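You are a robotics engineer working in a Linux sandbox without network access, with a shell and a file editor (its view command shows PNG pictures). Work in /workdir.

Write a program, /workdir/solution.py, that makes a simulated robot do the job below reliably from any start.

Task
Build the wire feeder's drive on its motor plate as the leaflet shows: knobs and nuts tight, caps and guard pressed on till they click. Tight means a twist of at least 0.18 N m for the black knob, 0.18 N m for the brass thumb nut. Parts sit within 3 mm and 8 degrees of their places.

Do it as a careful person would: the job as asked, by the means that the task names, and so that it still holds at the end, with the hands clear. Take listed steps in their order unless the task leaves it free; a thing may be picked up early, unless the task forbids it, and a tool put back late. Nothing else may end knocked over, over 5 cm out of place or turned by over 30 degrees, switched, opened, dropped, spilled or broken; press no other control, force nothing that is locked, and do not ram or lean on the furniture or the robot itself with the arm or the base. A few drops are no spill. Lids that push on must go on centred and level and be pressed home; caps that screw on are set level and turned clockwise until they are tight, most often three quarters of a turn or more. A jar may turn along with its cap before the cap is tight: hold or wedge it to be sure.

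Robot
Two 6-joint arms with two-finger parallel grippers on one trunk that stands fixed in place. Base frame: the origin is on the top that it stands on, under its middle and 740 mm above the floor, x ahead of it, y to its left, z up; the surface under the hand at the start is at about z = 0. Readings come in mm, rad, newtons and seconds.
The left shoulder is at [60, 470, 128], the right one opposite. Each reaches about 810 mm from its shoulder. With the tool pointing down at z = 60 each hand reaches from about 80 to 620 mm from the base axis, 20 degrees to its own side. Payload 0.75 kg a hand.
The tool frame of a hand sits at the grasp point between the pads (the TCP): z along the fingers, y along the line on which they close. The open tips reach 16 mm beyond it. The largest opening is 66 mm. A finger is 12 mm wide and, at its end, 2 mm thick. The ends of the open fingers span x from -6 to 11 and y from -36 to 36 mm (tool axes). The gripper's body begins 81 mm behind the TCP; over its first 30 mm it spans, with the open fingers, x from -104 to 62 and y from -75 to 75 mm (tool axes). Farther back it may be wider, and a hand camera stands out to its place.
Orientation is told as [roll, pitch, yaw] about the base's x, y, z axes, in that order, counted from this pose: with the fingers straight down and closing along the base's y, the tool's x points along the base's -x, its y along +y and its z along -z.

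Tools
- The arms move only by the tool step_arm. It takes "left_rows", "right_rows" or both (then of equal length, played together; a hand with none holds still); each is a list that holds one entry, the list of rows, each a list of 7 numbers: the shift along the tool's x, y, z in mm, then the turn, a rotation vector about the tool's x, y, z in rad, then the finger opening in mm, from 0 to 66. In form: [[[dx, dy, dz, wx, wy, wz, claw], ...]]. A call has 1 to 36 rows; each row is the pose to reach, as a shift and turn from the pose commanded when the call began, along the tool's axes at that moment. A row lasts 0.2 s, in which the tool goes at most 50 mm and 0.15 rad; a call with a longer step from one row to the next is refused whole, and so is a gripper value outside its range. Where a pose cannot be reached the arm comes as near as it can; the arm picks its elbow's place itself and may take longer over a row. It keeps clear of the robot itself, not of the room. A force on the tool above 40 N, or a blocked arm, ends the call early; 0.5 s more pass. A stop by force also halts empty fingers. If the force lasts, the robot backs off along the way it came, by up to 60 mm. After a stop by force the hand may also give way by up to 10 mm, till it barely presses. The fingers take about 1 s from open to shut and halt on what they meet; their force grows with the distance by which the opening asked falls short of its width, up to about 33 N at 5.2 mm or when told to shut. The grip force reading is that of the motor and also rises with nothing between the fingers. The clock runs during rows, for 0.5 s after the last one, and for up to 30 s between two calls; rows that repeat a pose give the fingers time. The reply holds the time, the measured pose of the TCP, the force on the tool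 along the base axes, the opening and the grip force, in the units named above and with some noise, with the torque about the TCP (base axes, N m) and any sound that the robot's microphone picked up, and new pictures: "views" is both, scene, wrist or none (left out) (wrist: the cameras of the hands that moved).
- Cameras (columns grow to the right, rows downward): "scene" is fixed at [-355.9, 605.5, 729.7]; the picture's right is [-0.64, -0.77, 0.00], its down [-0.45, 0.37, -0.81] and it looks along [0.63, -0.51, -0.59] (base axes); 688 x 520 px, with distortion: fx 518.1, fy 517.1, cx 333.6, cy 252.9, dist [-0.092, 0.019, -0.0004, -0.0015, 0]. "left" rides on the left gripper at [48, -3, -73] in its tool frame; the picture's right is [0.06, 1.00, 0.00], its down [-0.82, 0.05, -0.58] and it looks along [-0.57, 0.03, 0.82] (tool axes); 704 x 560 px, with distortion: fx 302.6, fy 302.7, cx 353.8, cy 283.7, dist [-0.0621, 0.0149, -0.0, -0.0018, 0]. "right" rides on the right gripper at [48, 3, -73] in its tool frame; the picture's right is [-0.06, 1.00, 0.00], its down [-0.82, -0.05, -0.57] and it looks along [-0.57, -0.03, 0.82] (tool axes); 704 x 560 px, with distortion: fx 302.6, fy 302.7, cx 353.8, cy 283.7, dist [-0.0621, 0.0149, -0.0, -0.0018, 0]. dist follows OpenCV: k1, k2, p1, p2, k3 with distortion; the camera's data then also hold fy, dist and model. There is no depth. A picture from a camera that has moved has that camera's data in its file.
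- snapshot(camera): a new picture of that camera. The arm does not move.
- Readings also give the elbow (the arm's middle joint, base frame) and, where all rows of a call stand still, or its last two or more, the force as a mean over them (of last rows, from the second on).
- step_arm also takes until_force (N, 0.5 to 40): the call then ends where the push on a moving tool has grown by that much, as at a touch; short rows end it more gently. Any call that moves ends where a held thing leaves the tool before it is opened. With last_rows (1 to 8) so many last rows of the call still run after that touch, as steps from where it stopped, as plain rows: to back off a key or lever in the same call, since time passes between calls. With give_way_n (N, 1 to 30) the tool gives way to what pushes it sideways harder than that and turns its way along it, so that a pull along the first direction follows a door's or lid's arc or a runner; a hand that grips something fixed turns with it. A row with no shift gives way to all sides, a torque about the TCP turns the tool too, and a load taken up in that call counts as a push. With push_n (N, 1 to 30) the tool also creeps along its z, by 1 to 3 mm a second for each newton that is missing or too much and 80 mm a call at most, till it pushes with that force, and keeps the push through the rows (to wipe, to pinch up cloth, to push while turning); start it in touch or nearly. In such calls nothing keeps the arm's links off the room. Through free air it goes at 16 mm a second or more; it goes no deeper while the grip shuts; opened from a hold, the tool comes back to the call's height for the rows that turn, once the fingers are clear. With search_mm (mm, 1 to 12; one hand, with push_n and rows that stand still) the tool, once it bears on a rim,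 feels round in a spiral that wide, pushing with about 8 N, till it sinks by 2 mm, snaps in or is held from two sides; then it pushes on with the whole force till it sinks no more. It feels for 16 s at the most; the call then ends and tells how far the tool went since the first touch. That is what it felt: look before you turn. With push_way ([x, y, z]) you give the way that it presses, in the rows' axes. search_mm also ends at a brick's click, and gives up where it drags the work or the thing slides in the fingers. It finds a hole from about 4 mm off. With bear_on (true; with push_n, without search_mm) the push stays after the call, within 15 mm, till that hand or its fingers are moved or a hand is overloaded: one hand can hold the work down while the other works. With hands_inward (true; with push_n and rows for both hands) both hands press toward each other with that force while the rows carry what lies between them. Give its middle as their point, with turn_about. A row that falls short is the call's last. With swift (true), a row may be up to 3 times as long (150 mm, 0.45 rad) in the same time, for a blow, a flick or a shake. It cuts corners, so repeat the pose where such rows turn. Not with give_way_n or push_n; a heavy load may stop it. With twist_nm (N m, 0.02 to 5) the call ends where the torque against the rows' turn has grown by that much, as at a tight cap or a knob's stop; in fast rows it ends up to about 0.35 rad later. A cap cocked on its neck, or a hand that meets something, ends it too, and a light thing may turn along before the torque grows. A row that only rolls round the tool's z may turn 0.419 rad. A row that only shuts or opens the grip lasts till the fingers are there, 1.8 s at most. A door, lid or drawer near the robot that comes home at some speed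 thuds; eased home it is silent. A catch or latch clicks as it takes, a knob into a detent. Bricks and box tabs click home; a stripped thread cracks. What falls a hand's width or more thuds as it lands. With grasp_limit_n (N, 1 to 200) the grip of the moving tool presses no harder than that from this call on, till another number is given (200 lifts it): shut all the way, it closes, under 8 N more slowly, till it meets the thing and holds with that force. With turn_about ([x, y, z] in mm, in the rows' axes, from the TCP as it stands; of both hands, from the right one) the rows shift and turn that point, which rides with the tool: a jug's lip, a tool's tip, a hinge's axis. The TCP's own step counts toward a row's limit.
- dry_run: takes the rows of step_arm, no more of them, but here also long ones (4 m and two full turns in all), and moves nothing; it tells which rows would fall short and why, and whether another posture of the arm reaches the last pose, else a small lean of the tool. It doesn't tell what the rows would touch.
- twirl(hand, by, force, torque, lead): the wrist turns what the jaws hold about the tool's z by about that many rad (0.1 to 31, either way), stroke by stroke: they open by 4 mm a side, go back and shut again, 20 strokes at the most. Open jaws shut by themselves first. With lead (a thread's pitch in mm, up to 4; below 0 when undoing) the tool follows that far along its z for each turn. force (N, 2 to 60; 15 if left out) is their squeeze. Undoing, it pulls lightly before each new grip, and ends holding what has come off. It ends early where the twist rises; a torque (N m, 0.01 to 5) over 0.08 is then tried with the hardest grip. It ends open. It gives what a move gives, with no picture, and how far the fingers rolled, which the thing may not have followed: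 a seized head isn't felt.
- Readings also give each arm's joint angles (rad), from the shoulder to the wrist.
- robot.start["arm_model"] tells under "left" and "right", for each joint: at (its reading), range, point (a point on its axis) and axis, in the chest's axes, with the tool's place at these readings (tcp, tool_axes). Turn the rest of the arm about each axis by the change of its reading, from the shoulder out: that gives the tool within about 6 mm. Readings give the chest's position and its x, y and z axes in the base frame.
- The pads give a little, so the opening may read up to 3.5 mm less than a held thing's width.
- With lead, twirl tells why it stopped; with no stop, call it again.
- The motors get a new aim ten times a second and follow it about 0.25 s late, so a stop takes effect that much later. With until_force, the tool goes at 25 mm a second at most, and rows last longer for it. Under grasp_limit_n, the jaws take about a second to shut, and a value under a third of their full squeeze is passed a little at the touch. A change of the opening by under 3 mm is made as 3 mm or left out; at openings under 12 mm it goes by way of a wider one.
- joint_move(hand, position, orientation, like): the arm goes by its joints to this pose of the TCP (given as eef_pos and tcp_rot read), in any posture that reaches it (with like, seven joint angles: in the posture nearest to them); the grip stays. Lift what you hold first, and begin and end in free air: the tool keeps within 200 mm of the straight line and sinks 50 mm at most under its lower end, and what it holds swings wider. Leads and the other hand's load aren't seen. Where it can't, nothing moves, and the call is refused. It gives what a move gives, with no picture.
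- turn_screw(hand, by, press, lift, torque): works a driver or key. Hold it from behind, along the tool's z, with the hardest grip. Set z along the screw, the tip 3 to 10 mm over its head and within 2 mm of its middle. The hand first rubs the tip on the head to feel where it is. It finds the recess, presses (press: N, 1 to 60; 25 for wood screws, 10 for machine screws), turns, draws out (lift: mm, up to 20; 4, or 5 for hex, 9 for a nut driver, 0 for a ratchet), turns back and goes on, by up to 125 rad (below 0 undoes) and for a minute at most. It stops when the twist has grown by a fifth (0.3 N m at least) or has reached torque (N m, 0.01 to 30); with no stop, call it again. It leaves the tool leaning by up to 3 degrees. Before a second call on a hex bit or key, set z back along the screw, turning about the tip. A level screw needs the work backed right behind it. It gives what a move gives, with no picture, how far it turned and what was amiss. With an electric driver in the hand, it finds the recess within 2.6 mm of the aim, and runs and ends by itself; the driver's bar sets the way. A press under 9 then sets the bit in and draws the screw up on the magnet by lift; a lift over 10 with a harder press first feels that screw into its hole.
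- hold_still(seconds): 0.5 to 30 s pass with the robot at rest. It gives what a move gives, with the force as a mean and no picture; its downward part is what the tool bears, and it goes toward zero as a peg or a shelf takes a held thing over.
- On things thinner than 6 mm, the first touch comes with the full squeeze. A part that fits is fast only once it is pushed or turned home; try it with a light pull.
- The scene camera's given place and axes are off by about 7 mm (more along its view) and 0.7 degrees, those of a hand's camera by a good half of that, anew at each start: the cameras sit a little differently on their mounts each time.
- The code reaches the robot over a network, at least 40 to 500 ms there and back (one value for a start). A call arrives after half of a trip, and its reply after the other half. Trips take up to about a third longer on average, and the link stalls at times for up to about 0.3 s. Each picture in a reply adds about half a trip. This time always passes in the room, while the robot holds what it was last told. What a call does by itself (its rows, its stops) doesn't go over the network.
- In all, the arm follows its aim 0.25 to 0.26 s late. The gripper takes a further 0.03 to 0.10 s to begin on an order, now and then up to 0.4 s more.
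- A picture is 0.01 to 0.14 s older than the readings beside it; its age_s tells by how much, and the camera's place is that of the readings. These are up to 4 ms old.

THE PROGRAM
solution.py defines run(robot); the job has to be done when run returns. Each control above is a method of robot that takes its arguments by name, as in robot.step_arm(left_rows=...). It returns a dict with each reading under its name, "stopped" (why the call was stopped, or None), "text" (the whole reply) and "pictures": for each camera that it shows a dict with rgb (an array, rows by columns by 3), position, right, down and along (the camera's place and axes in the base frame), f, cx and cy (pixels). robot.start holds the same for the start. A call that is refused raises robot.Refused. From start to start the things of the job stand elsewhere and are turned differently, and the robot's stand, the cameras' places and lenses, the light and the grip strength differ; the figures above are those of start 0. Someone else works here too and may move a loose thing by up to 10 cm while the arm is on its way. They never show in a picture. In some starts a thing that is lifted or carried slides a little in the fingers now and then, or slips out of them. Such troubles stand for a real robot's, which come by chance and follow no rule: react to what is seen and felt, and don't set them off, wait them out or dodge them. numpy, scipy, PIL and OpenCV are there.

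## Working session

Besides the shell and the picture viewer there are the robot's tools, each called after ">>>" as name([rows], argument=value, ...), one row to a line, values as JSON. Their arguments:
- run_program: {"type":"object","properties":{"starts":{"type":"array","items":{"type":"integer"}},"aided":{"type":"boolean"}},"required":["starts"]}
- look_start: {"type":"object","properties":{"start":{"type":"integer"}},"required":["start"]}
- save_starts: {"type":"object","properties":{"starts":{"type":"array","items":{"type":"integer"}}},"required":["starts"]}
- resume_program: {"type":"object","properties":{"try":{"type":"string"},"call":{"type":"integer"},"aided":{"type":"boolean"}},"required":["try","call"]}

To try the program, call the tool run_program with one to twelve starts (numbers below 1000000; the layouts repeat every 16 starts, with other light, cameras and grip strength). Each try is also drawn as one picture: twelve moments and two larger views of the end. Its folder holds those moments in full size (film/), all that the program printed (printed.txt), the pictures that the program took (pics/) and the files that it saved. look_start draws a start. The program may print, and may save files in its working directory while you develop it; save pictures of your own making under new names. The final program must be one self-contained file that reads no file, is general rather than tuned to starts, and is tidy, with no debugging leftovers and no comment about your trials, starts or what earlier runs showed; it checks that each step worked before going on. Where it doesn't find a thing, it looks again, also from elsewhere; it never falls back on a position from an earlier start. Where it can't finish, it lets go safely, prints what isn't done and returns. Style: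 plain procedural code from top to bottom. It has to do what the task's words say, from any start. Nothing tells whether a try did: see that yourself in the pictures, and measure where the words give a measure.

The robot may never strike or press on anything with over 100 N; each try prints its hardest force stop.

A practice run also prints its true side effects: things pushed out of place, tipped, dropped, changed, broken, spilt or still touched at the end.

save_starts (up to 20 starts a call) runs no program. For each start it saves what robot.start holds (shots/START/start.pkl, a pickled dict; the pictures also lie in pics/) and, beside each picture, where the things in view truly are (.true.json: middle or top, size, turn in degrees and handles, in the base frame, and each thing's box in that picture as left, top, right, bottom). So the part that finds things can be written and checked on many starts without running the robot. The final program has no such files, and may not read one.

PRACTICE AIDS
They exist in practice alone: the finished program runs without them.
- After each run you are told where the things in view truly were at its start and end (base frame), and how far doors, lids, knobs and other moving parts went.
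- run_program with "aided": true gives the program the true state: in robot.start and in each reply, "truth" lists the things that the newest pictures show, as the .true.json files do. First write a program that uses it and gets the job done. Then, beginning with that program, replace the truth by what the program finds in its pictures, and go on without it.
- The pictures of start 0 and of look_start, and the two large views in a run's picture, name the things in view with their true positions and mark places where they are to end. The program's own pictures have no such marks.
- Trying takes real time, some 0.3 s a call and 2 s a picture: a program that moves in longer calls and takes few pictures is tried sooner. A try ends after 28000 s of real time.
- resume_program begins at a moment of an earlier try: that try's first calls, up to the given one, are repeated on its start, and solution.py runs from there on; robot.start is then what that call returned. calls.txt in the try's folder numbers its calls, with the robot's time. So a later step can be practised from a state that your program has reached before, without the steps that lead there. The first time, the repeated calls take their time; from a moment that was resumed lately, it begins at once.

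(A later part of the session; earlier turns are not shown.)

>>> run_program(starts=[64,65,67,68,70,71,73,74,75,77,78,79])

```text
start 64: the program ran to its end; ended at 1795 s after 705 calls; force stops 0; side effects: none; picture: runs/032_start64/film.png
truly, at the start (base frame, mm): brass pinion middle [460.0, 466.0, 10.0], turned 3.0 degrees; blue inlet guide middle [431.0, 142.0, 14.0], turned 4.0 degrees; black middle guide middle [147.0, -109.0, 14.0], turned 175.0 degrees; brass outlet guide middle [181.0, -347.0, 14.0], turned -5.0 degrees; white gear middle [270.0, 351.0, 11.0], turned -32.0 degrees; yellow drive roll middle [378.0, 271.0, 6.0], turned 135.0 degrees; green pressure arm middle [483.0, 351.0, 16.0], turned -175.0 degrees; silver pressure roll middle [163.0, 234.0, 6.0], turned 1.0 degrees; white gear middle [189.0, -190.0, 11.0], turned -33.0 degrees; yellow drive roll middle [204.0, -97.0, 6.0], turned 17.0 degrees; green pressure arm middle [488.0, -270.0, 16.0], turned 56.0 degrees; silver pressure roll middle [278.0, -214.0, 6.0], turned -61.0 degrees; black knob middle [453.0, -28.0, 14.0], turned 66.0 degrees; red cap middle [450.0, 83.0, 7.0], turned 43.0 degrees; brass thumb nut middle [408.0, 445.0, 9.0], turned 134.0 degrees; black knob middle [368.0, -112.0, 14.0], turned 6.0 degrees
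truly, at the end (base frame, mm): brass pinion middle [237.0, 100.0, 60.0], turned -72.0 degrees; blue inlet guide middle [275.0, 171.0, 64.0], turned -90.0 degrees; black middle guide middle [275.0, 100.0, 64.0], turned -89.0 degrees; brass outlet guide middle [275.0, 29.0, 64.0], turned 90.0 degrees; white gear middle [257.0, 132.0, 61.0], turned -64.0 degrees; yellow drive roll middle [257.0, 132.0, 66.0], turned 74.0 degrees; green pressure arm middle [301.0, 152.0, 66.0], turned -110.0 degrees; silver pressure roll middle [294.0, 131.0, 66.0], turned -100.0 degrees; white gear middle [256.0, 68.0, 61.0], turned 14.0 degrees; yellow drive roll middle [256.0, 67.0, 66.0], turned -114.0 degrees; green pressure arm middle [301.0, 48.0, 66.0], turned 111.0 degrees; silver pressure roll middle [294.0, 67.0, 66.0], turned -151.0 degrees; black knob middle [256.0, 132.0, 86.0], turned 142.0 degrees; red cap middle [294.0, 132.0, 80.0], turned 49.0 degrees; brass thumb nut middle [309.0, 174.0, 83.0], turned 67.0 degrees; black knob middle [256.0, 68.0, 86.0], turned 59.0 degrees
The drive is built.
cpu 212 | [103]   slid? [-0.1, 0.2, 6.0, -0.4, -3.4, -0.0] 0.43 SLID; [117] TEXT ['heard: thud']; [117] not inserted; [117] LOST brass pinion [462.92 414.   148.49]; [117] search brass pinion [462.92 414.    10.  ]; [534] search silver pressure roll [172. 236.  10.]

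start 65: the program ran to its end; ended at 2531 s after 847 calls; force stops 0; side effects: none; picture: runs/032_start65/film.png
truly, at the start (base frame, mm): brass pinion middle [395.0, 297.0, 10.0], turned -177.0 degrees; blue inlet guide middle [354.0, 233.0, 14.0], turned 104.0 degrees; black middle guide middle [412.0, -36.0, 14.0], turned -141.0 degrees; brass outlet guide middle [256.0, -411.0, 14.0], turned 27.0 degrees; white gear middle [379.0, 441.0, 11.0], turned 53.0 degrees; yellow drive roll middle [195.0, 325.0, 6.0], turned -139.0 degrees; green pressure arm middle [310.0, -100.0, 16.0], turned -132.0 degrees; silver pressure roll middle [446.0, 331.0, 6.0], turned 84.0 degrees; white gear middle [381.0, -324.0, 11.0], turned 62.0 degrees; yellow drive roll middle [198.0, -97.0, 6.0], turned -149.0 degrees; green pressure arm middle [364.0, 116.0, 16.0], turned -105.0 degrees; silver pressure roll middle [-20.0, -249.0, 6.0], turned -6.0 degrees; black knob middle [111.0, 231.0, 14.0], turned 25.0 degrees; red cap middle [385.0, 21.0, 7.0], turned -172.0 degrees; brass thumb nut middle [200.0, 390.0, 9.0], turned 8.0 degrees; black knob middle [301.0, -249.0, 14.0], turned -159.0 degrees
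truly, at the end (base frame, mm): brass pinion middle [187.0, 50.0, 60.0], turned 114.0 degrees; blue inlet guide middle [225.0, 121.0, 64.0], turned -90.0 degrees; black middle guide middle [225.0, 50.0, 64.0], turned -90.0 degrees; brass outlet guide middle [225.0, -21.0, 64.0], turned 90.0 degrees; white gear middle [206.0, 82.0, 61.0], turned -6.0 degrees; yellow drive roll middle [206.0, 82.0, 66.0], turned -180.0 degrees; green pressure arm middle [252.0, -2.0, 66.0], turned 109.0 degrees; silver pressure roll middle [245.0, 81.0, 66.0], turned -56.0 degrees; white gear middle [206.0, 18.0, 61.0], turned 103.0 degrees; yellow drive roll middle [206.0, 18.0, 66.0], turned -130.0 degrees; green pressure arm middle [251.0, 102.0, 66.0], turned -109.0 degrees; silver pressure roll middle [245.0, 19.0, 66.0], turned 43.0 degrees; black knob middle [206.0, 82.0, 86.0], turned 35.0 degrees; red cap middle [244.0, 81.0, 80.0], turned -168.0 degrees; brass thumb nut middle [259.0, 124.0, 83.0], turned -5.0 degrees; black knob middle [206.0, 18.0, 86.0], turned -159.0 degrees
The drive is built.
cpu 412 | [491] search silver pressure roll [324.  76.  10.]; [499] search silver pressure roll [-12. -80.  10.]; [521]   above [0. 0. 0.] False; [541] search silver pressure roll [49.23  5.21 10.  ]; [555] search silver pressure roll [48. 36. 10.]; [564] search silver pressure roll [176. 160.  10.]; [578] search silver pressure roll [-116.  -28.   10.]; [578] search silver pressure roll [276.  32.  60.]; [614] search silver pressure roll [440. 328.  10.]; [746] TEXT ['heard: thud']; [746] not inserted; [746] LOST orange gear guard [ 422.13 -156.54  180.01]; [746] search orange gear guard [ 422.13 -156.54   10.  ]; [756]   above [0. 0. 0.] False; [762]   slid? [-2.8, 0.6, 0.8, 0.3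, -19.9, -1.1] 0.42 SLID; [771] search orange gear guard [ 78.2 -58.   10. ]; [793] search orange gear guard [120.3  -78.26  10.  ]

start 67: the program ran to its end; ended at 1981 s after 699 calls; force stops 0; side effects: none; picture: runs/032_start67/film.png
truly, at the start (base frame, mm): brass pinion middle [410.0, 355.0, 10.0], turned 70.0 degrees; blue inlet guide middle [117.0, 197.0, 14.0], turned 52.0 degrees; black middle guide middle [435.0, -315.0, 14.0], turned 75.0 degrees; brass outlet guide middle [235.0, -358.0, 14.0], turned -37.0 degrees; white gear middle [258.0, 246.0, 11.0], turned 159.0 degrees; yellow drive roll middle [407.0, -9.0, 6.0], turned -130.0 degrees; green pressure arm middle [398.0, -100.0, 16.0], turned -114.0 degrees; silver pressure roll middle [309.0, 67.0, 6.0], turned -155.0 degrees; white gear middle [377.0, -345.0, 11.0], turned -91.0 degrees; yellow drive roll middle [361.0, -443.0, 6.0], turned -33.0 degrees; green pressure arm middle [228.0, -430.0, 16.0], turned -135.0 degrees; silver pressure roll middle [81.0, -149.0, 6.0], turned -151.0 degrees; black knob middle [426.0, 164.0, 14.0], turned -61.0 degrees; red cap middle [108.0, 249.0, 7.0], turned -145.0 degrees; brass thumb nut middle [324.0, 1.0, 9.0], turned -116.0 degrees; black knob middle [225.0, -229.0, 14.0], turned -125.0 degrees
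truly, at the end (base frame, mm): blue inlet guide middle [225.0, 21.0, 64.0], turned -90.0 degrees; black middle guide middle [225.0, -50.0, 64.0], turned 90.0 degrees; brass outlet guide middle [225.0, -121.0, 64.0], turned 90.0 degrees; white gear middle [206.0, -18.0, 61.0], turned 128.0 degrees; yellow drive roll middle [207.0, -17.0, 66.0], turned -102.0 degrees; green pressure arm middle [251.0, 2.0, 66.0], turned -110.0 degrees; silver pressure roll middle [244.0, -18.0, 66.0], turned 155.0 degrees; white gear middle [206.0, -82.0, 61.0], turned -42.0 degrees; yellow drive roll middle [206.0, -82.0, 66.0], turned 53.0 degrees; green pressure arm middle [252.0, -102.0, 66.0], turned 109.0 degrees; silver pressure roll middle [245.0, -81.0, 66.0], turned -82.0 degrees; black knob middle [206.0, -18.0, 86.0], turned -60.0 degrees; red cap middle [244.0, -19.0, 80.0], turned -100.0 degrees; brass thumb nut middle [259.0, 24.0, 83.0], turned -40.0 degrees; black knob middle [206.0, -82.0, 86.0], turned -133.0 degrees; red cap middle [245.0, -82.0, 80.0], turned 32.0 degrees
The drive is built.
cpu 181 | [224] not inserted; [224] LOST black knob [417.15 165.02 146.71]; [224] search black knob [417.15 165.02  10.  ]; [255] search black knob [141.39 138.04  10.  ]

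start 68: the program ran to its end; ended at 2285 s after 769 calls; force stops 0; side effects: none; picture: runs/032_start68/film.png
truly, at the start (base frame, mm): brass pinion middle [231.0, 380.0, 10.0], turned 95.0 degrees; blue inlet guide middle [56.0, 162.0, 14.0], turned -178.0 degrees; black middle guide middle [459.0, -104.0, 14.0], turned 153.0 degrees; brass outlet guide middle [454.0, 77.0, 14.0], turned 132.0 degrees; white gear middle [520.0, 352.0, 11.0], turned -119.0 degrees; yellow drive roll middle [465.0, 219.0, 6.0], turned -139.0 degrees; green pressure arm middle [293.0, 279.0, 16.0], turned 145.0 degrees; silver pressure roll middle [385.0, 366.0, 6.0], turned 96.0 degrees; white gear middle [57.0, -105.0, 11.0], turned -113.0 degrees; yellow drive roll middle [505.0, -295.0, 6.0], turned 105.0 degrees; green pressure arm middle [150.0, -275.0, 16.0], turned 42.0 degrees; silver pressure roll middle [443.0, -399.0, 6.0], turned -22.0 degrees; black knob middle [288.0, 193.0, 14.0], turned 70.0 degrees; red cap middle [227.0, 156.0, 7.0], turned -112.0 degrees; brass thumb nut middle [105.0, 216.0, 9.0], turned -82.0 degrees; black knob middle [487.0, -222.0, 14.0], turned -39.0 degrees
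truly, at the end (base frame, mm): brass pinion middle [237.0, 0.0, 60.0], turned 25.0 degrees; blue inlet guide middle [275.0, 71.0, 64.0], turned -90.0 degrees; black middle guide middle [275.0, 0.0, 64.0], turned -90.0 degrees; brass outlet guide middle [275.0, -71.0, 64.0], turned 90.0 degrees; white gear middle [256.0, 32.0, 61.0], turned -174.0 degrees; yellow drive roll middle [257.0, 31.0, 66.0], turned 165.0 degrees; green pressure arm middle [301.0, 52.0, 66.0], turned -110.0 degrees; silver pressure roll middle [294.0, 31.0, 66.0], turned -45.0 degrees; white gear middle [257.0, -32.0, 61.0], turned -126.0 degrees; yellow drive roll middle [257.0, -32.0, 66.0], turned 11.0 degrees; green pressure arm middle [302.0, -52.0, 66.0], turned 109.0 degrees; silver pressure roll middle [294.0, -32.0, 66.0], turned 147.0 degrees; black knob middle [256.0, 32.0, 86.0], turned 31.0 degrees; red cap middle [294.0, 31.0, 80.0], turned -78.0 degrees; brass thumb nut middle [309.0, 74.0, 83.0], turned -118.0 degrees; black knob middle [256.0, -32.0, 86.0], turned -13.0 degrees
The drive is built.
cpu 279 | [103]   slid? [-0.0, -0.2, 3.4, 0.7, -1.9, 0.0] 0.44 SLID; [228] not inserted; [228] LOST yellow drive roll [ 384.41 -266.93  117.99]; [228] search yellow drive roll [ 384.41 -266.93   10.  ]; [407] TEXT ['heard: thud']; [407] not inserted; [407] LOST green pressure arm [ 141.72 -284.39  146.68]; [407] search green pressure arm [ 141.72 -284.39   10.  ]; [506] search brass thumb nut [ 331.82 -162.77   10.  ]; [610] search silver pressure roll [ 439.84 -401.36   10.  ]; [619] search silver pressure roll [ 439.56 -401.89   10.  ]; [722] search orange gear guard [ 380. -268.   10.]

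start 70: the program ran to its end; ended at 1935 s after 744 calls; force stops 0; side effects: none; picture: runs/032_start70/film.png
truly, at the start (base frame, mm): brass pinion middle [361.0, 199.0, 10.0], turned -115.0 degrees; blue inlet guide middle [477.0, 221.0, 14.0], turned 11.0 degrees; black middle guide middle [143.0, -148.0, 14.0], turned -131.0 degrees; brass outlet guide middle [523.0, -168.0, 14.0], turned -79.0 degrees; white gear middle [483.0, 335.0, 11.0], turned -115.0 degrees; yellow drive roll middle [171.0, -60.0, 6.0], turned 143.0 degrees; green pressure arm middle [454.0, 155.0, 16.0], turned -157.0 degrees; silver pressure roll middle [386.0, 363.0, 6.0], turned -31.0 degrees; white gear middle [218.0, -361.0, 11.0], turned 132.0 degrees; yellow drive roll middle [459.0, -171.0, 6.0], turned -113.0 degrees; green pressure arm middle [544.0, -253.0, 16.0], turned -83.0 degrees; silver pressure roll middle [351.0, -134.0, 6.0], turned 77.0 degrees; black knob middle [317.0, 356.0, 14.0], turned 141.0 degrees; red cap middle [317.0, 423.0, 7.0], turned -93.0 degrees; black knob middle [66.0, -222.0, 14.0], turned -143.0 degrees; red cap middle [229.0, -97.0, 7.0], turned 94.0 degrees
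truly, at the end (base frame, mm): brass pinion middle [237.0, 100.0, 60.0], turned 154.0 degrees; blue inlet guide middle [275.0, 171.0, 64.0], turned -90.0 degrees; black middle guide middle [275.0, 100.0, 64.0], turned -90.0 degrees; brass outlet guide middle [275.0, 29.0, 64.0], turned 90.0 degrees; white gear middle [256.0, 132.0, 61.0], turned -156.0 degrees; yellow drive roll middle [256.0, 131.0, 66.0], turned 132.0 degrees; green pressure arm middle [302.0, 152.0, 66.0], turned -110.0 degrees; silver pressure roll middle [294.0, 132.0, 66.0], turned -171.0 degrees; white gear middle [256.0, 68.0, 61.0], turned -149.0 degrees; yellow drive roll middle [257.0, 68.0, 66.0], turned -65.0 degrees; green pressure arm middle [301.0, 48.0, 66.0], turned 109.0 degrees; silver pressure roll middle [294.0, 68.0, 66.0], turned -13.0 degrees; black knob middle [256.0, 132.0, 86.0], turned 108.0 degrees; red cap middle [294.0, 132.0, 80.0], turned -112.0 degrees; brass thumb nut middle [309.0, 174.0, 83.0], turned 106.0 degrees; black knob middle [256.0, 68.0, 86.0], turned -169.0 degrees
The drive is built.
cpu 219 | [199]   searched -3.45; [643]   slid? [3.5, -0.5, -4.5, 0.0, 5.6, -0.0] 0.7 SLID; [645] not inserted; [647]   slid? [-1.3, -0.1, -8.7, -0.1, -33.8, -0.0] 0.64 SLI; [652] search red cap [140.63  79.72  10.  ]

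start 71: the program ran to its end; ended at 1621 s after 611 calls; force stops 0; side effects: none; picture: runs/032_start71/film.png
truly, at the start (base frame, mm): blue inlet guide middle [388.0, 181.0, 14.0], turned 170.0 degrees; black middle guide middle [224.0, -145.0, 14.0], turned 105.0 degrees; brass outlet guide middle [267.0, -306.0, 14.0], turned 104.0 degrees; white gear middle [475.0, 17.0, 11.0], turned 89.0 degrees; yellow drive roll middle [320.0, 283.0, 6.0], turned -66.0 degrees; green pressure arm middle [437.0, 100.0, 16.0], turned -98.0 degrees; silver pressure roll middle [471.0, 174.0, 6.0], turned 67.0 degrees; white gear middle [114.0, -343.0, 11.0], turned -135.0 degrees; yellow drive roll middle [390.0, -369.0, 6.0], turned -94.0 degrees; green pressure arm middle [471.0, -297.0, 16.0], turned -53.0 degrees; silver pressure roll middle [405.0, -80.0, 6.0], turned 148.0 degrees; red cap middle [510.0, -122.0, 7.0], turned 103.0 degrees; brass thumb nut middle [370.0, 54.0, 9.0], turned 168.0 degrees; black knob middle [98.0, -140.0, 14.0], turned -153.0 degrees; red cap middle [313.0, -253.0, 7.0], turned 136.0 degrees; brass thumb nut middle [245.0, -378.0, 9.0], turned 167.0 degrees
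truly, at the end (base frame, mm): brass pinion middle [237.0, 0.0, 60.0], turned -34.0 degrees; blue inlet guide middle [275.0, 71.0, 64.0], turned -90.0 degrees; black middle guide middle [275.0, 0.0, 64.0], turned 90.0 degrees; brass outlet guide middle [275.0, -71.0, 64.0], turned 90.0 degrees; white gear middle [257.0, 32.0, 61.0], turned 78.0 degrees; yellow drive roll middle [257.0, 31.0, 66.0], turned -125.0 degrees; green pressure arm middle [302.0, 52.0, 66.0], turned -109.0 degrees; silver pressure roll middle [294.0, 32.0, 66.0], turned -62.0 degrees; yellow drive roll middle [257.0, -33.0, 66.0], turned -25.0 degrees; green pressure arm middle [302.0, -52.0, 66.0], turned 109.0 degrees; silver pressure roll middle [294.0, -32.0, 66.0], turned -101.0 degrees; black knob middle [256.0, 32.0, 86.0], turned 130.0 degrees; red cap middle [295.0, 32.0, 80.0], turned 82.0 degrees; brass thumb nut middle [309.0, 74.0, 83.0], turned -96.0 degrees; black knob middle [256.0, -32.0, 86.0], turned 174.0 degrees; red cap middle [295.0, -32.0, 80.0], turned 132.0 degrees
The drive is built.
cpu 158 | [210]   slid? [0.5, 0.2, 3.9, 0.1, 2.1, 0.0] 0.86 SLID

start 73: the program ran to its end; ended at 1724 s after 645 calls; force stops 0; side effects: none; picture: runs/032_start73/film.png
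truly, at the start (base frame, mm): brass pinion middle [206.0, 281.0, 10.0], turned 69.0 degrees; blue inlet guide middle [40.0, 75.0, 14.0], turned 177.0 degrees; black middle guide middle [331.0, -520.0, 14.0], turned 6.0 degrees; brass outlet guide middle [203.0, -309.0, 14.0], turned 119.0 degrees; white gear middle [389.0, 346.0, 11.0], turned 99.0 degrees; yellow drive roll middle [365.0, 9.0, 6.0], turned 56.0 degrees; green pressure arm middle [347.0, 90.0, 16.0], turned -61.0 degrees; silver pressure roll middle [436.0, -49.0, 6.0], turned 31.0 degrees; white gear middle [135.0, -144.0, 11.0], turned 72.0 degrees; yellow drive roll middle [214.0, -453.0, 6.0], turned -154.0 degrees; green pressure arm middle [465.0, -137.0, 16.0], turned 35.0 degrees; silver pressure roll middle [319.0, -379.0, 6.0], turned -63.0 degrees; black knob middle [510.0, 194.0, 14.0], turned -180.0 degrees; red cap middle [198.0, 125.0, 7.0], turned 112.0 degrees; brass thumb nut middle [237.0, 210.0, 9.0], turned -115.0 degrees; black knob middle [405.0, -206.0, 14.0], turned -12.0 degrees
truly, at the end (base frame, mm): brass pinion middle [237.0, -100.0, 60.0], turned 58.0 degrees; blue inlet guide middle [275.0, -29.0, 64.0], turned -90.0 degrees; black middle guide middle [275.0, -100.0, 64.0], turned 90.0 degrees; brass outlet guide middle [275.0, -171.0, 64.0], turned 91.0 degrees; white gear middle [257.0, -132.0, 61.0], turned 18.0 degrees; yellow drive roll middle [257.0, -68.0, 66.0], turned 145.0 degrees; green pressure arm middle [302.0, -48.0, 66.0], turned -110.0 degrees; silver pressure roll middle [295.0, -68.0, 66.0], turned -178.0 degrees; white gear middle [257.0, -68.0, 61.0], turned 61.0 degrees; yellow drive roll middle [257.0, -132.0, 66.0], turned -35.0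 degrees; green pressure arm middle [302.0, -152.0, 66.0], turned 109.0 degrees; silver pressure roll middle [295.0, -132.0, 66.0], turned 78.0 degrees; black knob middle [256.0, -132.0, 86.0], turned 56.0 degrees; red cap middle [295.0, -132.0, 80.0], turned 33.0 degrees; brass thumb nut middle [309.0, -26.0, 83.0], turned -134.0 degrees; black knob middle [256.0, -68.0, 86.0], turned 22.0 degrees
The drive is built.
cpu 168 | [70]   slid? [2.5, 0.1, 0.3, -0.2, -1.4, -0.0] 0.45 SLID; [422]   searched -0.78

start 74: the program ran to its end; ended at 1885 s after 754 calls; force stops 0; side effects: none; picture: runs/032_start74/film.png
truly, at the start (base frame, mm): brass pinion middle [274.0, 281.0, 10.0], turned 34.0 degrees; blue inlet guide middle [382.0, 256.0, 14.0], turned -51.0 degrees; black middle guide middle [212.0, -173.0, 14.0], turned -177.0 degrees; brass outlet guide middle [332.0, -63.0, 14.0], turned -82.0 degrees; white gear middle [331.0, 355.0, 11.0], turned -21.0 degrees; yellow drive roll middle [390.0, 511.0, 6.0], turned 63.0 degrees; green pressure arm middle [75.0, 97.0, 16.0], turned 62.0 degrees; silver pressure roll middle [428.0, 162.0, 6.0], turned 21.0 degrees; white gear middle [143.0, -68.0, 11.0], turned 96.0 degrees; yellow drive roll middle [487.0, 69.0, 6.0], turned 35.0 degrees; green pressure arm middle [474.0, -210.0, 16.0], turned 90.0 degrees; silver pressure roll middle [276.0, -363.0, 6.0], turned 66.0 degrees; black knob middle [321.0, 422.0, 14.0], turned 121.0 degrees; red cap middle [398.0, 418.0, 7.0], turned -124.0 degrees; brass thumb nut middle [210.0, 309.0, 9.0], turned 175.0 degrees; black knob middle [263.0, -89.0, 14.0], turned 15.0 degrees
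truly, at the end (base frame, mm): brass pinion middle [238.0, 100.0, 60.0], turned -26.0 degrees; blue inlet guide middle [275.0, 171.0, 64.0], turned -90.0 degrees; black middle guide middle [275.0, 100.0, 64.0], turned -90.0 degrees; brass outlet guide middle [275.0, 29.0, 64.0], turned 90.0 degrees; white gear middle [256.0, 132.0, 61.0], turned -62.0 degrees; yellow drive roll middle [257.0, 133.0, 66.0], turned -37.0 degrees; green pressure arm middle [301.0, 152.0, 66.0], turned -110.0 degrees; silver pressure roll middle [294.0, 131.0, 66.0], turned -101.0 degrees; white gear middle [256.0, 68.0, 61.0], turned 116.0 degrees; yellow drive roll middle [256.0, 68.0, 66.0], turned -4.0 degrees; green pressure arm middle [301.0, 48.0, 66.0], turned 109.0 degrees; silver pressure roll middle [294.0, 69.0, 66.0], turned 5.0 degrees; black knob middle [256.0, 132.0, 86.0], turned 85.0 degrees; red cap middle [294.0, 132.0, 80.0], turned -144.0 degrees; brass thumb nut middle [309.0, 174.0, 83.0], turned 156.0 degrees; black knob middle [256.0, 68.0, 86.0], turned 38.0 degrees
The drive is built.
cpu 211 | [427]   searched -3.46; [504] not inserted; [511] search brass thumb nut [144.53  -1.3   10.  ]

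start 75: the program ran to its end; ended at 2412 s after 796 calls; force stops 0; side effects: none; picture: runs/032_start75/film.png
truly, at the start (base frame, mm): brass pinion middle [277.0, 297.0, 10.0], turned -17.0 degrees; blue inlet guide middle [306.0, 524.0, 14.0], turned 127.0 degrees; black middle guide middle [186.0, -331.0, 14.0], turned 40.0 degrees; brass outlet guide middle [441.0, -262.0, 14.0], turned 81.0 degrees; white gear middle [213.0, 440.0, 11.0], turned 53.0 degrees; yellow drive roll middle [445.0, 117.0, 6.0], turned 144.0 degrees; green pressure arm middle [492.0, 391.0, 16.0], turned -11.0 degrees; silver pressure roll middle [436.0, 181.0, 6.0], turned -75.0 degrees; white gear middle [385.0, 7.0, 11.0], turned -166.0 degrees; yellow drive roll middle [361.0, -234.0, 6.0], turned -63.0 degrees; green pressure arm middle [259.0, -107.0, 16.0], turned 113.0 degrees; silver pressure roll middle [192.0, -71.0, 6.0], turned 3.0 degrees; black knob middle [360.0, 310.0, 14.0], turned -180.0 degrees; red cap middle [353.0, 461.0, 7.0], turned 2.0 degrees; brass thumb nut middle [136.0, 218.0, 9.0], turned 31.0 degrees; black knob middle [98.0, -150.0, 14.0], turned -103.0 degrees
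truly, at the end (base frame, mm): blue inlet guide middle [275.0, 171.0, 64.0], turned -90.0 degrees; black middle guide middle [275.0, 100.0, 64.0], turned 90.0 degrees; brass outlet guide middle [275.0, 29.0, 64.0], turned 91.0 degrees; white gear middle [257.0, 132.0, 61.0], turned -28.0 degrees; yellow drive roll middle [257.0, 132.0, 66.0], turned 73.0 degrees; green pressure arm middle [302.0, 152.0, 66.0], turned -109.0 degrees; silver pressure roll middle [295.0, 131.0, 66.0], turned 166.0 degrees; white gear middle [257.0, 68.0, 61.0], turned -177.0 degrees; yellow drive roll middle [257.0, 68.0, 66.0], turned -14.0 degrees; green pressure arm middle [301.0, 48.0, 66.0], turned 109.0 degrees; silver pressure roll middle [294.0, 68.0, 66.0], turned -119.0 degrees; black knob middle [256.0, 132.0, 86.0], turned 107.0 degrees; red cap middle [295.0, 132.0, 80.0], turned -18.0 degrees; brass thumb nut middle [309.0, 174.0, 83.0], turned 40.0 degrees; black knob middle [256.0, 68.0, 86.0], turned -114.0 degrees; red cap middle [294.0, 68.0, 80.0], turned 72.0 degrees
The drive is built.
cpu 271 | [137] TEXT ['heard: thud']; [137] not inserted; [137] LOST black middle guide [168.45  12.44 146.67]; [137] search black middle guide [168.45  12.44  10.  ]; [168] search black middle guide [119.84 100.19  10.  ]; [189]   searched 1.52; [193]   slid? [0.5, -0.3, 3.4, -0.9, -0.1, -0.3] 0.6 SLID; [228] TEXT ['heard: thud']; [228] not inserted; [228] LOST brass outlet guide [ 310.14 -154.2   130.91]; [228] search brass outlet guide [ 310.14 -154.2    10.  ]; [248] TEXT ['heard: thud']; [248] not inserted; [248] LOST brass outlet guide [ 310.42 -154.41  129.76]; [248] search brass outlet guide [ 310.42 -154.41   10.  ]; [273] LOST brass outlet guide [ 269.48 -226.18   86.4 ];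 [273] search brass outlet guide [ 269.48 -226.18   10.  ]; [292]   slid? [2.4, 0.6, -0.1, -0.0, 6.6, 0.0] 0.72 SLID; [297] search brass outlet guide [142.85 -18.4   10.  ]; [607]   searched -1.47

start 77: the program ran to its end; ended at 1922 s after 690 calls; force stops 0; side effects: none; picture: runs/032_start77/film.png
truly, at the start (base frame, mm): brass pinion middle [241.0, 102.0, 10.0], turned -159.0 degrees; blue inlet guide middle [316.0, 359.0, 14.0], turned 19.0 degrees; black middle guide middle [290.0, -151.0, 14.0], turned -173.0 degrees; brass outlet guide middle [238.0, -516.0, 14.0], turned -162.0 degrees; white gear middle [79.0, 107.0, 11.0], turned 49.0 degrees; yellow drive roll middle [354.0, 136.0, 6.0], turned 68.0 degrees; green pressure arm middle [145.0, 326.0, 16.0], turned 27.0 degrees; silver pressure roll middle [195.0, 192.0, 6.0], turned 84.0 degrees; white gear middle [367.0, -4.0, 11.0], turned -125.0 degrees; yellow drive roll middle [78.0, -339.0, 6.0], turned -146.0 degrees; green pressure arm middle [451.0, -431.0, 16.0], turned 111.0 degrees; silver pressure roll middle [176.0, -304.0, 6.0], turned 101.0 degrees; black knob middle [291.0, 185.0, 14.0], turned -108.0 degrees; red cap middle [0.0, 255.0, 7.0], turned -17.0 degrees; brass thumb nut middle [254.0, 329.0, 9.0], turned -61.0 degrees; black knob middle [205.0, -436.0, 14.0], turned -158.0 degrees
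truly, at the end (base frame, mm): brass pinion middle [137.0, -50.0, 60.0], turned 159.0 degrees; blue inlet guide middle [175.0, 21.0, 64.0], turned -90.0 degrees; black middle guide middle [175.0, -50.0, 64.0], turned -91.0 degrees; brass outlet guide middle [175.0, -121.0, 64.0], turned 90.0 degrees; white gear middle [156.0, -18.0, 61.0], turned 56.0 degrees; yellow drive roll middle [156.0, -18.0, 66.0], turned 29.0 degrees; green pressure arm middle [201.0, 2.0, 66.0], turned -110.0 degrees; silver pressure roll middle [194.0, -19.0, 66.0], turned -13.0 degrees; white gear middle [157.0, -82.0, 61.0], turned -105.0 degrees; yellow drive roll middle [157.0, -82.0, 66.0], turned 154.0 degrees; green pressure arm middle [202.0, -102.0, 66.0], turned 110.0 degrees; silver pressure roll middle [194.0, -81.0, 66.0], turned -149.0 degrees; black knob middle [156.0, -18.0, 86.0], turned -126.0 degrees; red cap middle [194.0, -18.0, 80.0], turned 164.0 degrees; brass thumb nut middle [209.0, 24.0, 83.0], turned -108.0 degrees; black knob middle [156.0, -82.0, 86.0], turned -106.0 degrees
The drive is built.
cpu 226 | [77]   slid? [-0.2, -0.1, 4.2, 0.0, -0.8, -0.0] 0.46 SLID; [121]   searched -0.85; [484] not inserted; [484] LOST silver pressure roll [193.72 190.58 137.44]; [487] search silver pressure roll [193.72 190.58  10.  ]; [558]   slid? [5.3, 0.5, -6.3, 0.2, 15.8, -0.0] 0.59 SLID; [560]   slid? [-1.8, 0.4, 8.4, 0.3, -40.3, 0.1] 0.68 SLID; [560] not inserted; [562]   slid? [-9.7, -0.9, -0.6, 0.3, 32.3, -0.2] 0.84 SLID; [567] search red cap [300.09  38.39  10.  ]

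start 78: the program ran to its end; ended at 2038 s after 780 calls; force stops 0; side effects: none; picture: runs/032_start78/film.png
truly, at the start (base frame, mm): brass pinion middle [383.0, 219.0, 10.0], turned -63.0 degrees; blue inlet guide middle [461.0, 470.0, 14.0], turned 16.0 degrees; black middle guide middle [485.0, 88.0, 14.0], turned -81.0 degrees; brass outlet guide middle [231.0, -79.0, 14.0], turned -139.0 degrees; white gear middle [443.0, 206.0, 11.0], turned 6.0 degrees; yellow drive roll middle [349.0, 286.0, 6.0], turned 57.0 degrees; green pressure arm middle [238.0, 418.0, 16.0], turned 160.0 degrees; silver pressure roll middle [339.0, 377.0, 6.0], turned 4.0 degrees; white gear middle [96.0, -70.0, 11.0], turned 145.0 degrees; yellow drive roll middle [319.0, -114.0, 6.0], turned 16.0 degrees; green pressure arm middle [486.0, -164.0, 16.0], turned 12.0 degrees; silver pressure roll middle [329.0, -347.0, 6.0], turned -145.0 degrees; black knob middle [134.0, 269.0, 14.0], turned 31.0 degrees; red cap middle [360.0, 490.0, 7.0], turned -27.0 degrees; brass thumb nut middle [255.0, 317.0, 9.0], turned -149.0 degrees; black knob middle [118.0, -205.0, 14.0], turned -71.0 degrees
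truly, at the end (base frame, mm): blue inlet guide middle [275.0, 171.0, 64.0], turned -90.0 degrees; black middle guide middle [275.0, 100.0, 64.0], turned -90.0 degrees; brass outlet guide middle [275.0, 29.0, 64.0], turned 90.0 degrees; white gear middle [256.0, 132.0, 61.0], turned -15.0 degrees; yellow drive roll middle [257.0, 133.0, 66.0], turned 6.0 degrees; green pressure arm middle [301.0, 152.0, 66.0], turned -109.0 degrees; silver pressure roll middle [295.0, 131.0, 66.0], turned -130.0 degrees; white gear middle [256.0, 68.0, 61.0], turned 164.0 degrees; yellow drive roll middle [256.0, 69.0, 66.0], turned 34.0 degrees; green pressure arm middle [302.0, 48.0, 66.0], turned 109.0 degrees; silver pressure roll middle [294.0, 68.0, 66.0], turned 151.0 degrees; black knob middle [256.0, 132.0, 86.0], turned 38.0 degrees; red cap middle [294.0, 132.0, 80.0], turned -55.0 degrees; brass thumb nut middle [309.0, 174.0, 83.0], turned -177.0 degrees; black knob middle [256.0, 68.0, 86.0], turned -98.0 degrees; red cap middle [295.0, 68.0, 80.0], turned 74.0 degrees
The drive is built.
cpu 242 | [105] TEXT ['heard: thud']; [105] not inserted; [105] LOST brass pinion [283.55 196.16 128.08]; [105] search brass pinion [283.55 196.16  10.  ]; [135]   slid? [0.7, 0.6, 0.4, 0.3, 6.4, 0.1] 0.3 SLID; [140] search brass pinion [102.45 201.57  10.  ]; [290]   slid? [5.2, -1.3, -5.4, -2.8, 23.4, -10.6] 0.47 SLID; [290] not inserted; [292]   slid? [-5.4, 0.9, 5.3, 0.2, -23.0, 3.7] 0.77 SLID; [297] search black knob [140.73 100.78  10.  ]; [451] search green pressure arm [ 482.66 -172.73   10.  ]

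start 79: the program ran to its end; ended at 2230 s after 744 calls; force stops 0; side effects: none; picture: runs/032_start79/film.png
truly, at the start (base frame, mm): brass pinion middle [367.0, 163.0, 10.0], turned 12.0 degrees; blue inlet guide middle [96.0, 158.0, 14.0], turned 124.0 degrees; black middle guide middle [323.0, -381.0, 14.0], turned 80.0 degrees; brass outlet guide middle [78.0, -321.0, 14.0], turned -178.0 degrees; white gear middle [75.0, -119.0, 11.0], turned 11.0 degrees; yellow drive roll middle [90.0, -54.0, 6.0], turned 11.0 degrees; green pressure arm middle [407.0, -142.0, 16.0], turned 125.0 degrees; silver pressure roll middle [392.0, 63.0, 6.0], turned 65.0 degrees; white gear middle [448.0, -430.0, 11.0], turned 131.0 degrees; yellow drive roll middle [286.0, -282.0, 6.0], turned 140.0 degrees; green pressure arm middle [341.0, -306.0, 16.0], turned 94.0 degrees; silver pressure roll middle [181.0, -457.0, 6.0], turned -59.0 degrees; black knob middle [277.0, 64.0, 14.0], turned 126.0 degrees; red cap middle [267.0, 166.0, 7.0], turned -52.0 degrees; brass thumb nut middle [168.0, 286.0, 9.0], turned -138.0 degrees; black knob middle [334.0, -176.0, 14.0], turned 16.0 degrees
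truly, at the end (base frame, mm): brass pinion middle [188.0, -100.0, 60.0], turned -9.0 degrees; blue inlet guide middle [225.0, -29.0, 64.0], turned -90.0 degrees; black middle guide middle [225.0, -100.0, 64.0], turned 90.0 degrees; brass outlet guide middle [225.0, -171.0, 64.0], turned 90.0 degrees; white gear middle [206.0, -68.0, 61.0], turned -10.0 degrees; yellow drive roll middle [207.0, -67.0, 66.0], turned -11.0 degrees; green pressure arm middle [251.0, -47.0, 66.0], turned -110.0 degrees; silver pressure roll middle [244.0, -68.0, 66.0], turned 154.0 degrees; white gear middle [207.0, -132.0, 61.0], turned -170.0 degrees; yellow drive roll middle [207.0, -132.0, 66.0], turned -172.0 degrees; green pressure arm middle [252.0, -152.0, 66.0], turned 109.0 degrees; silver pressure roll middle [245.0, -131.0, 66.0], turned 103.0 degrees; black knob middle [206.0, -68.0, 86.0], turned 128.0 degrees; red cap middle [245.0, -132.0, 80.0], turned -130.0 degrees; brass thumb nut middle [259.0, -26.0, 83.0], turned 169.0 degrees; black knob middle [206.0, -132.0, 86.0], turned 46.0 degrees
The drive is built.
cpu 303 | [505] search silver pressure roll [-140.   -8.   10.]; [506] search silver pressure roll [328. -88.  10.]; [532] search silver pressure roll [ 180. -460.   10.]; [596]   slid? [-2.3, 0.1, -0.7, 0.2, -32.5, 0.1] 0.7 SLID; [599]   slid? [-2.9, -0.0, 3.7, -0.1, -4.2, 0.0] 0.77 SLID; [604] search silver pressure roll [ 300.82 -359.36   10.  ]
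```

```bash
cd /workdir && ls && cat build.sh && wc -l src/*.py && ls dev | head -50
```

```text
build.sh
dev
pics
resume.sh
runs
shots
solution.py
src
start0
#!/bin/bash
# usage: build.sh [dev [main.py]]
cd /workdir
if [ "$1" = dev ]; then
  if [ -n "$2" ]; then cat $(ls src/[0-8]*.py) $2 dev/harness.py > solution.py; else cat src/[0-9]*.py dev/harness.py > solution.py; fi
else cat src/[0-9]*.py | grep -v '# dev$' > solution.py; fi
python3 -m py_compile solution.py && rm -rf __pycache__
   179 src/10_geometry.py
    69 src/20_shapes.py
   113 src/22_parts.py
   156 src/30_edges.py
   270 src/40_arm.py
    70 src/45_colours.py
   146 src/50_calibrate.py
   198 src/55_find.py
    86 src/60_handle.py
    75 src/62_stock.py
   184 src/65_pick.py
   162 src/70_seat.py
    90 src/72_fasten.py
   115 src/75_plan.py
   245 src/78_stray.py
   189 src/90_main.py
  2347 total
_main.py
b.py
c.py
cal0.py
cal1.py
closeups.py
colstat.py
core.py
crops.py
crops2.py
data.py
det.py
drop.py
e1.py
ed.py
f.sh
fing.py
fing2.py
fing3.py
fitplate.py
fr.py
g.py
g.sh
h.py
harness.py
k.py
lib0.py
lib1.py
main1.py
main2.py
main3.py
main4.py
main5.py
main6.py
mont.py
obs0.pkl
ortho.py
platefits.pkl
poses1.pkl
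pshapes.py
pshapes2.py
recal.py
show.py
st.py
stiff.py
t.py
t1.py
t2.py
t3.py
t4.py
```

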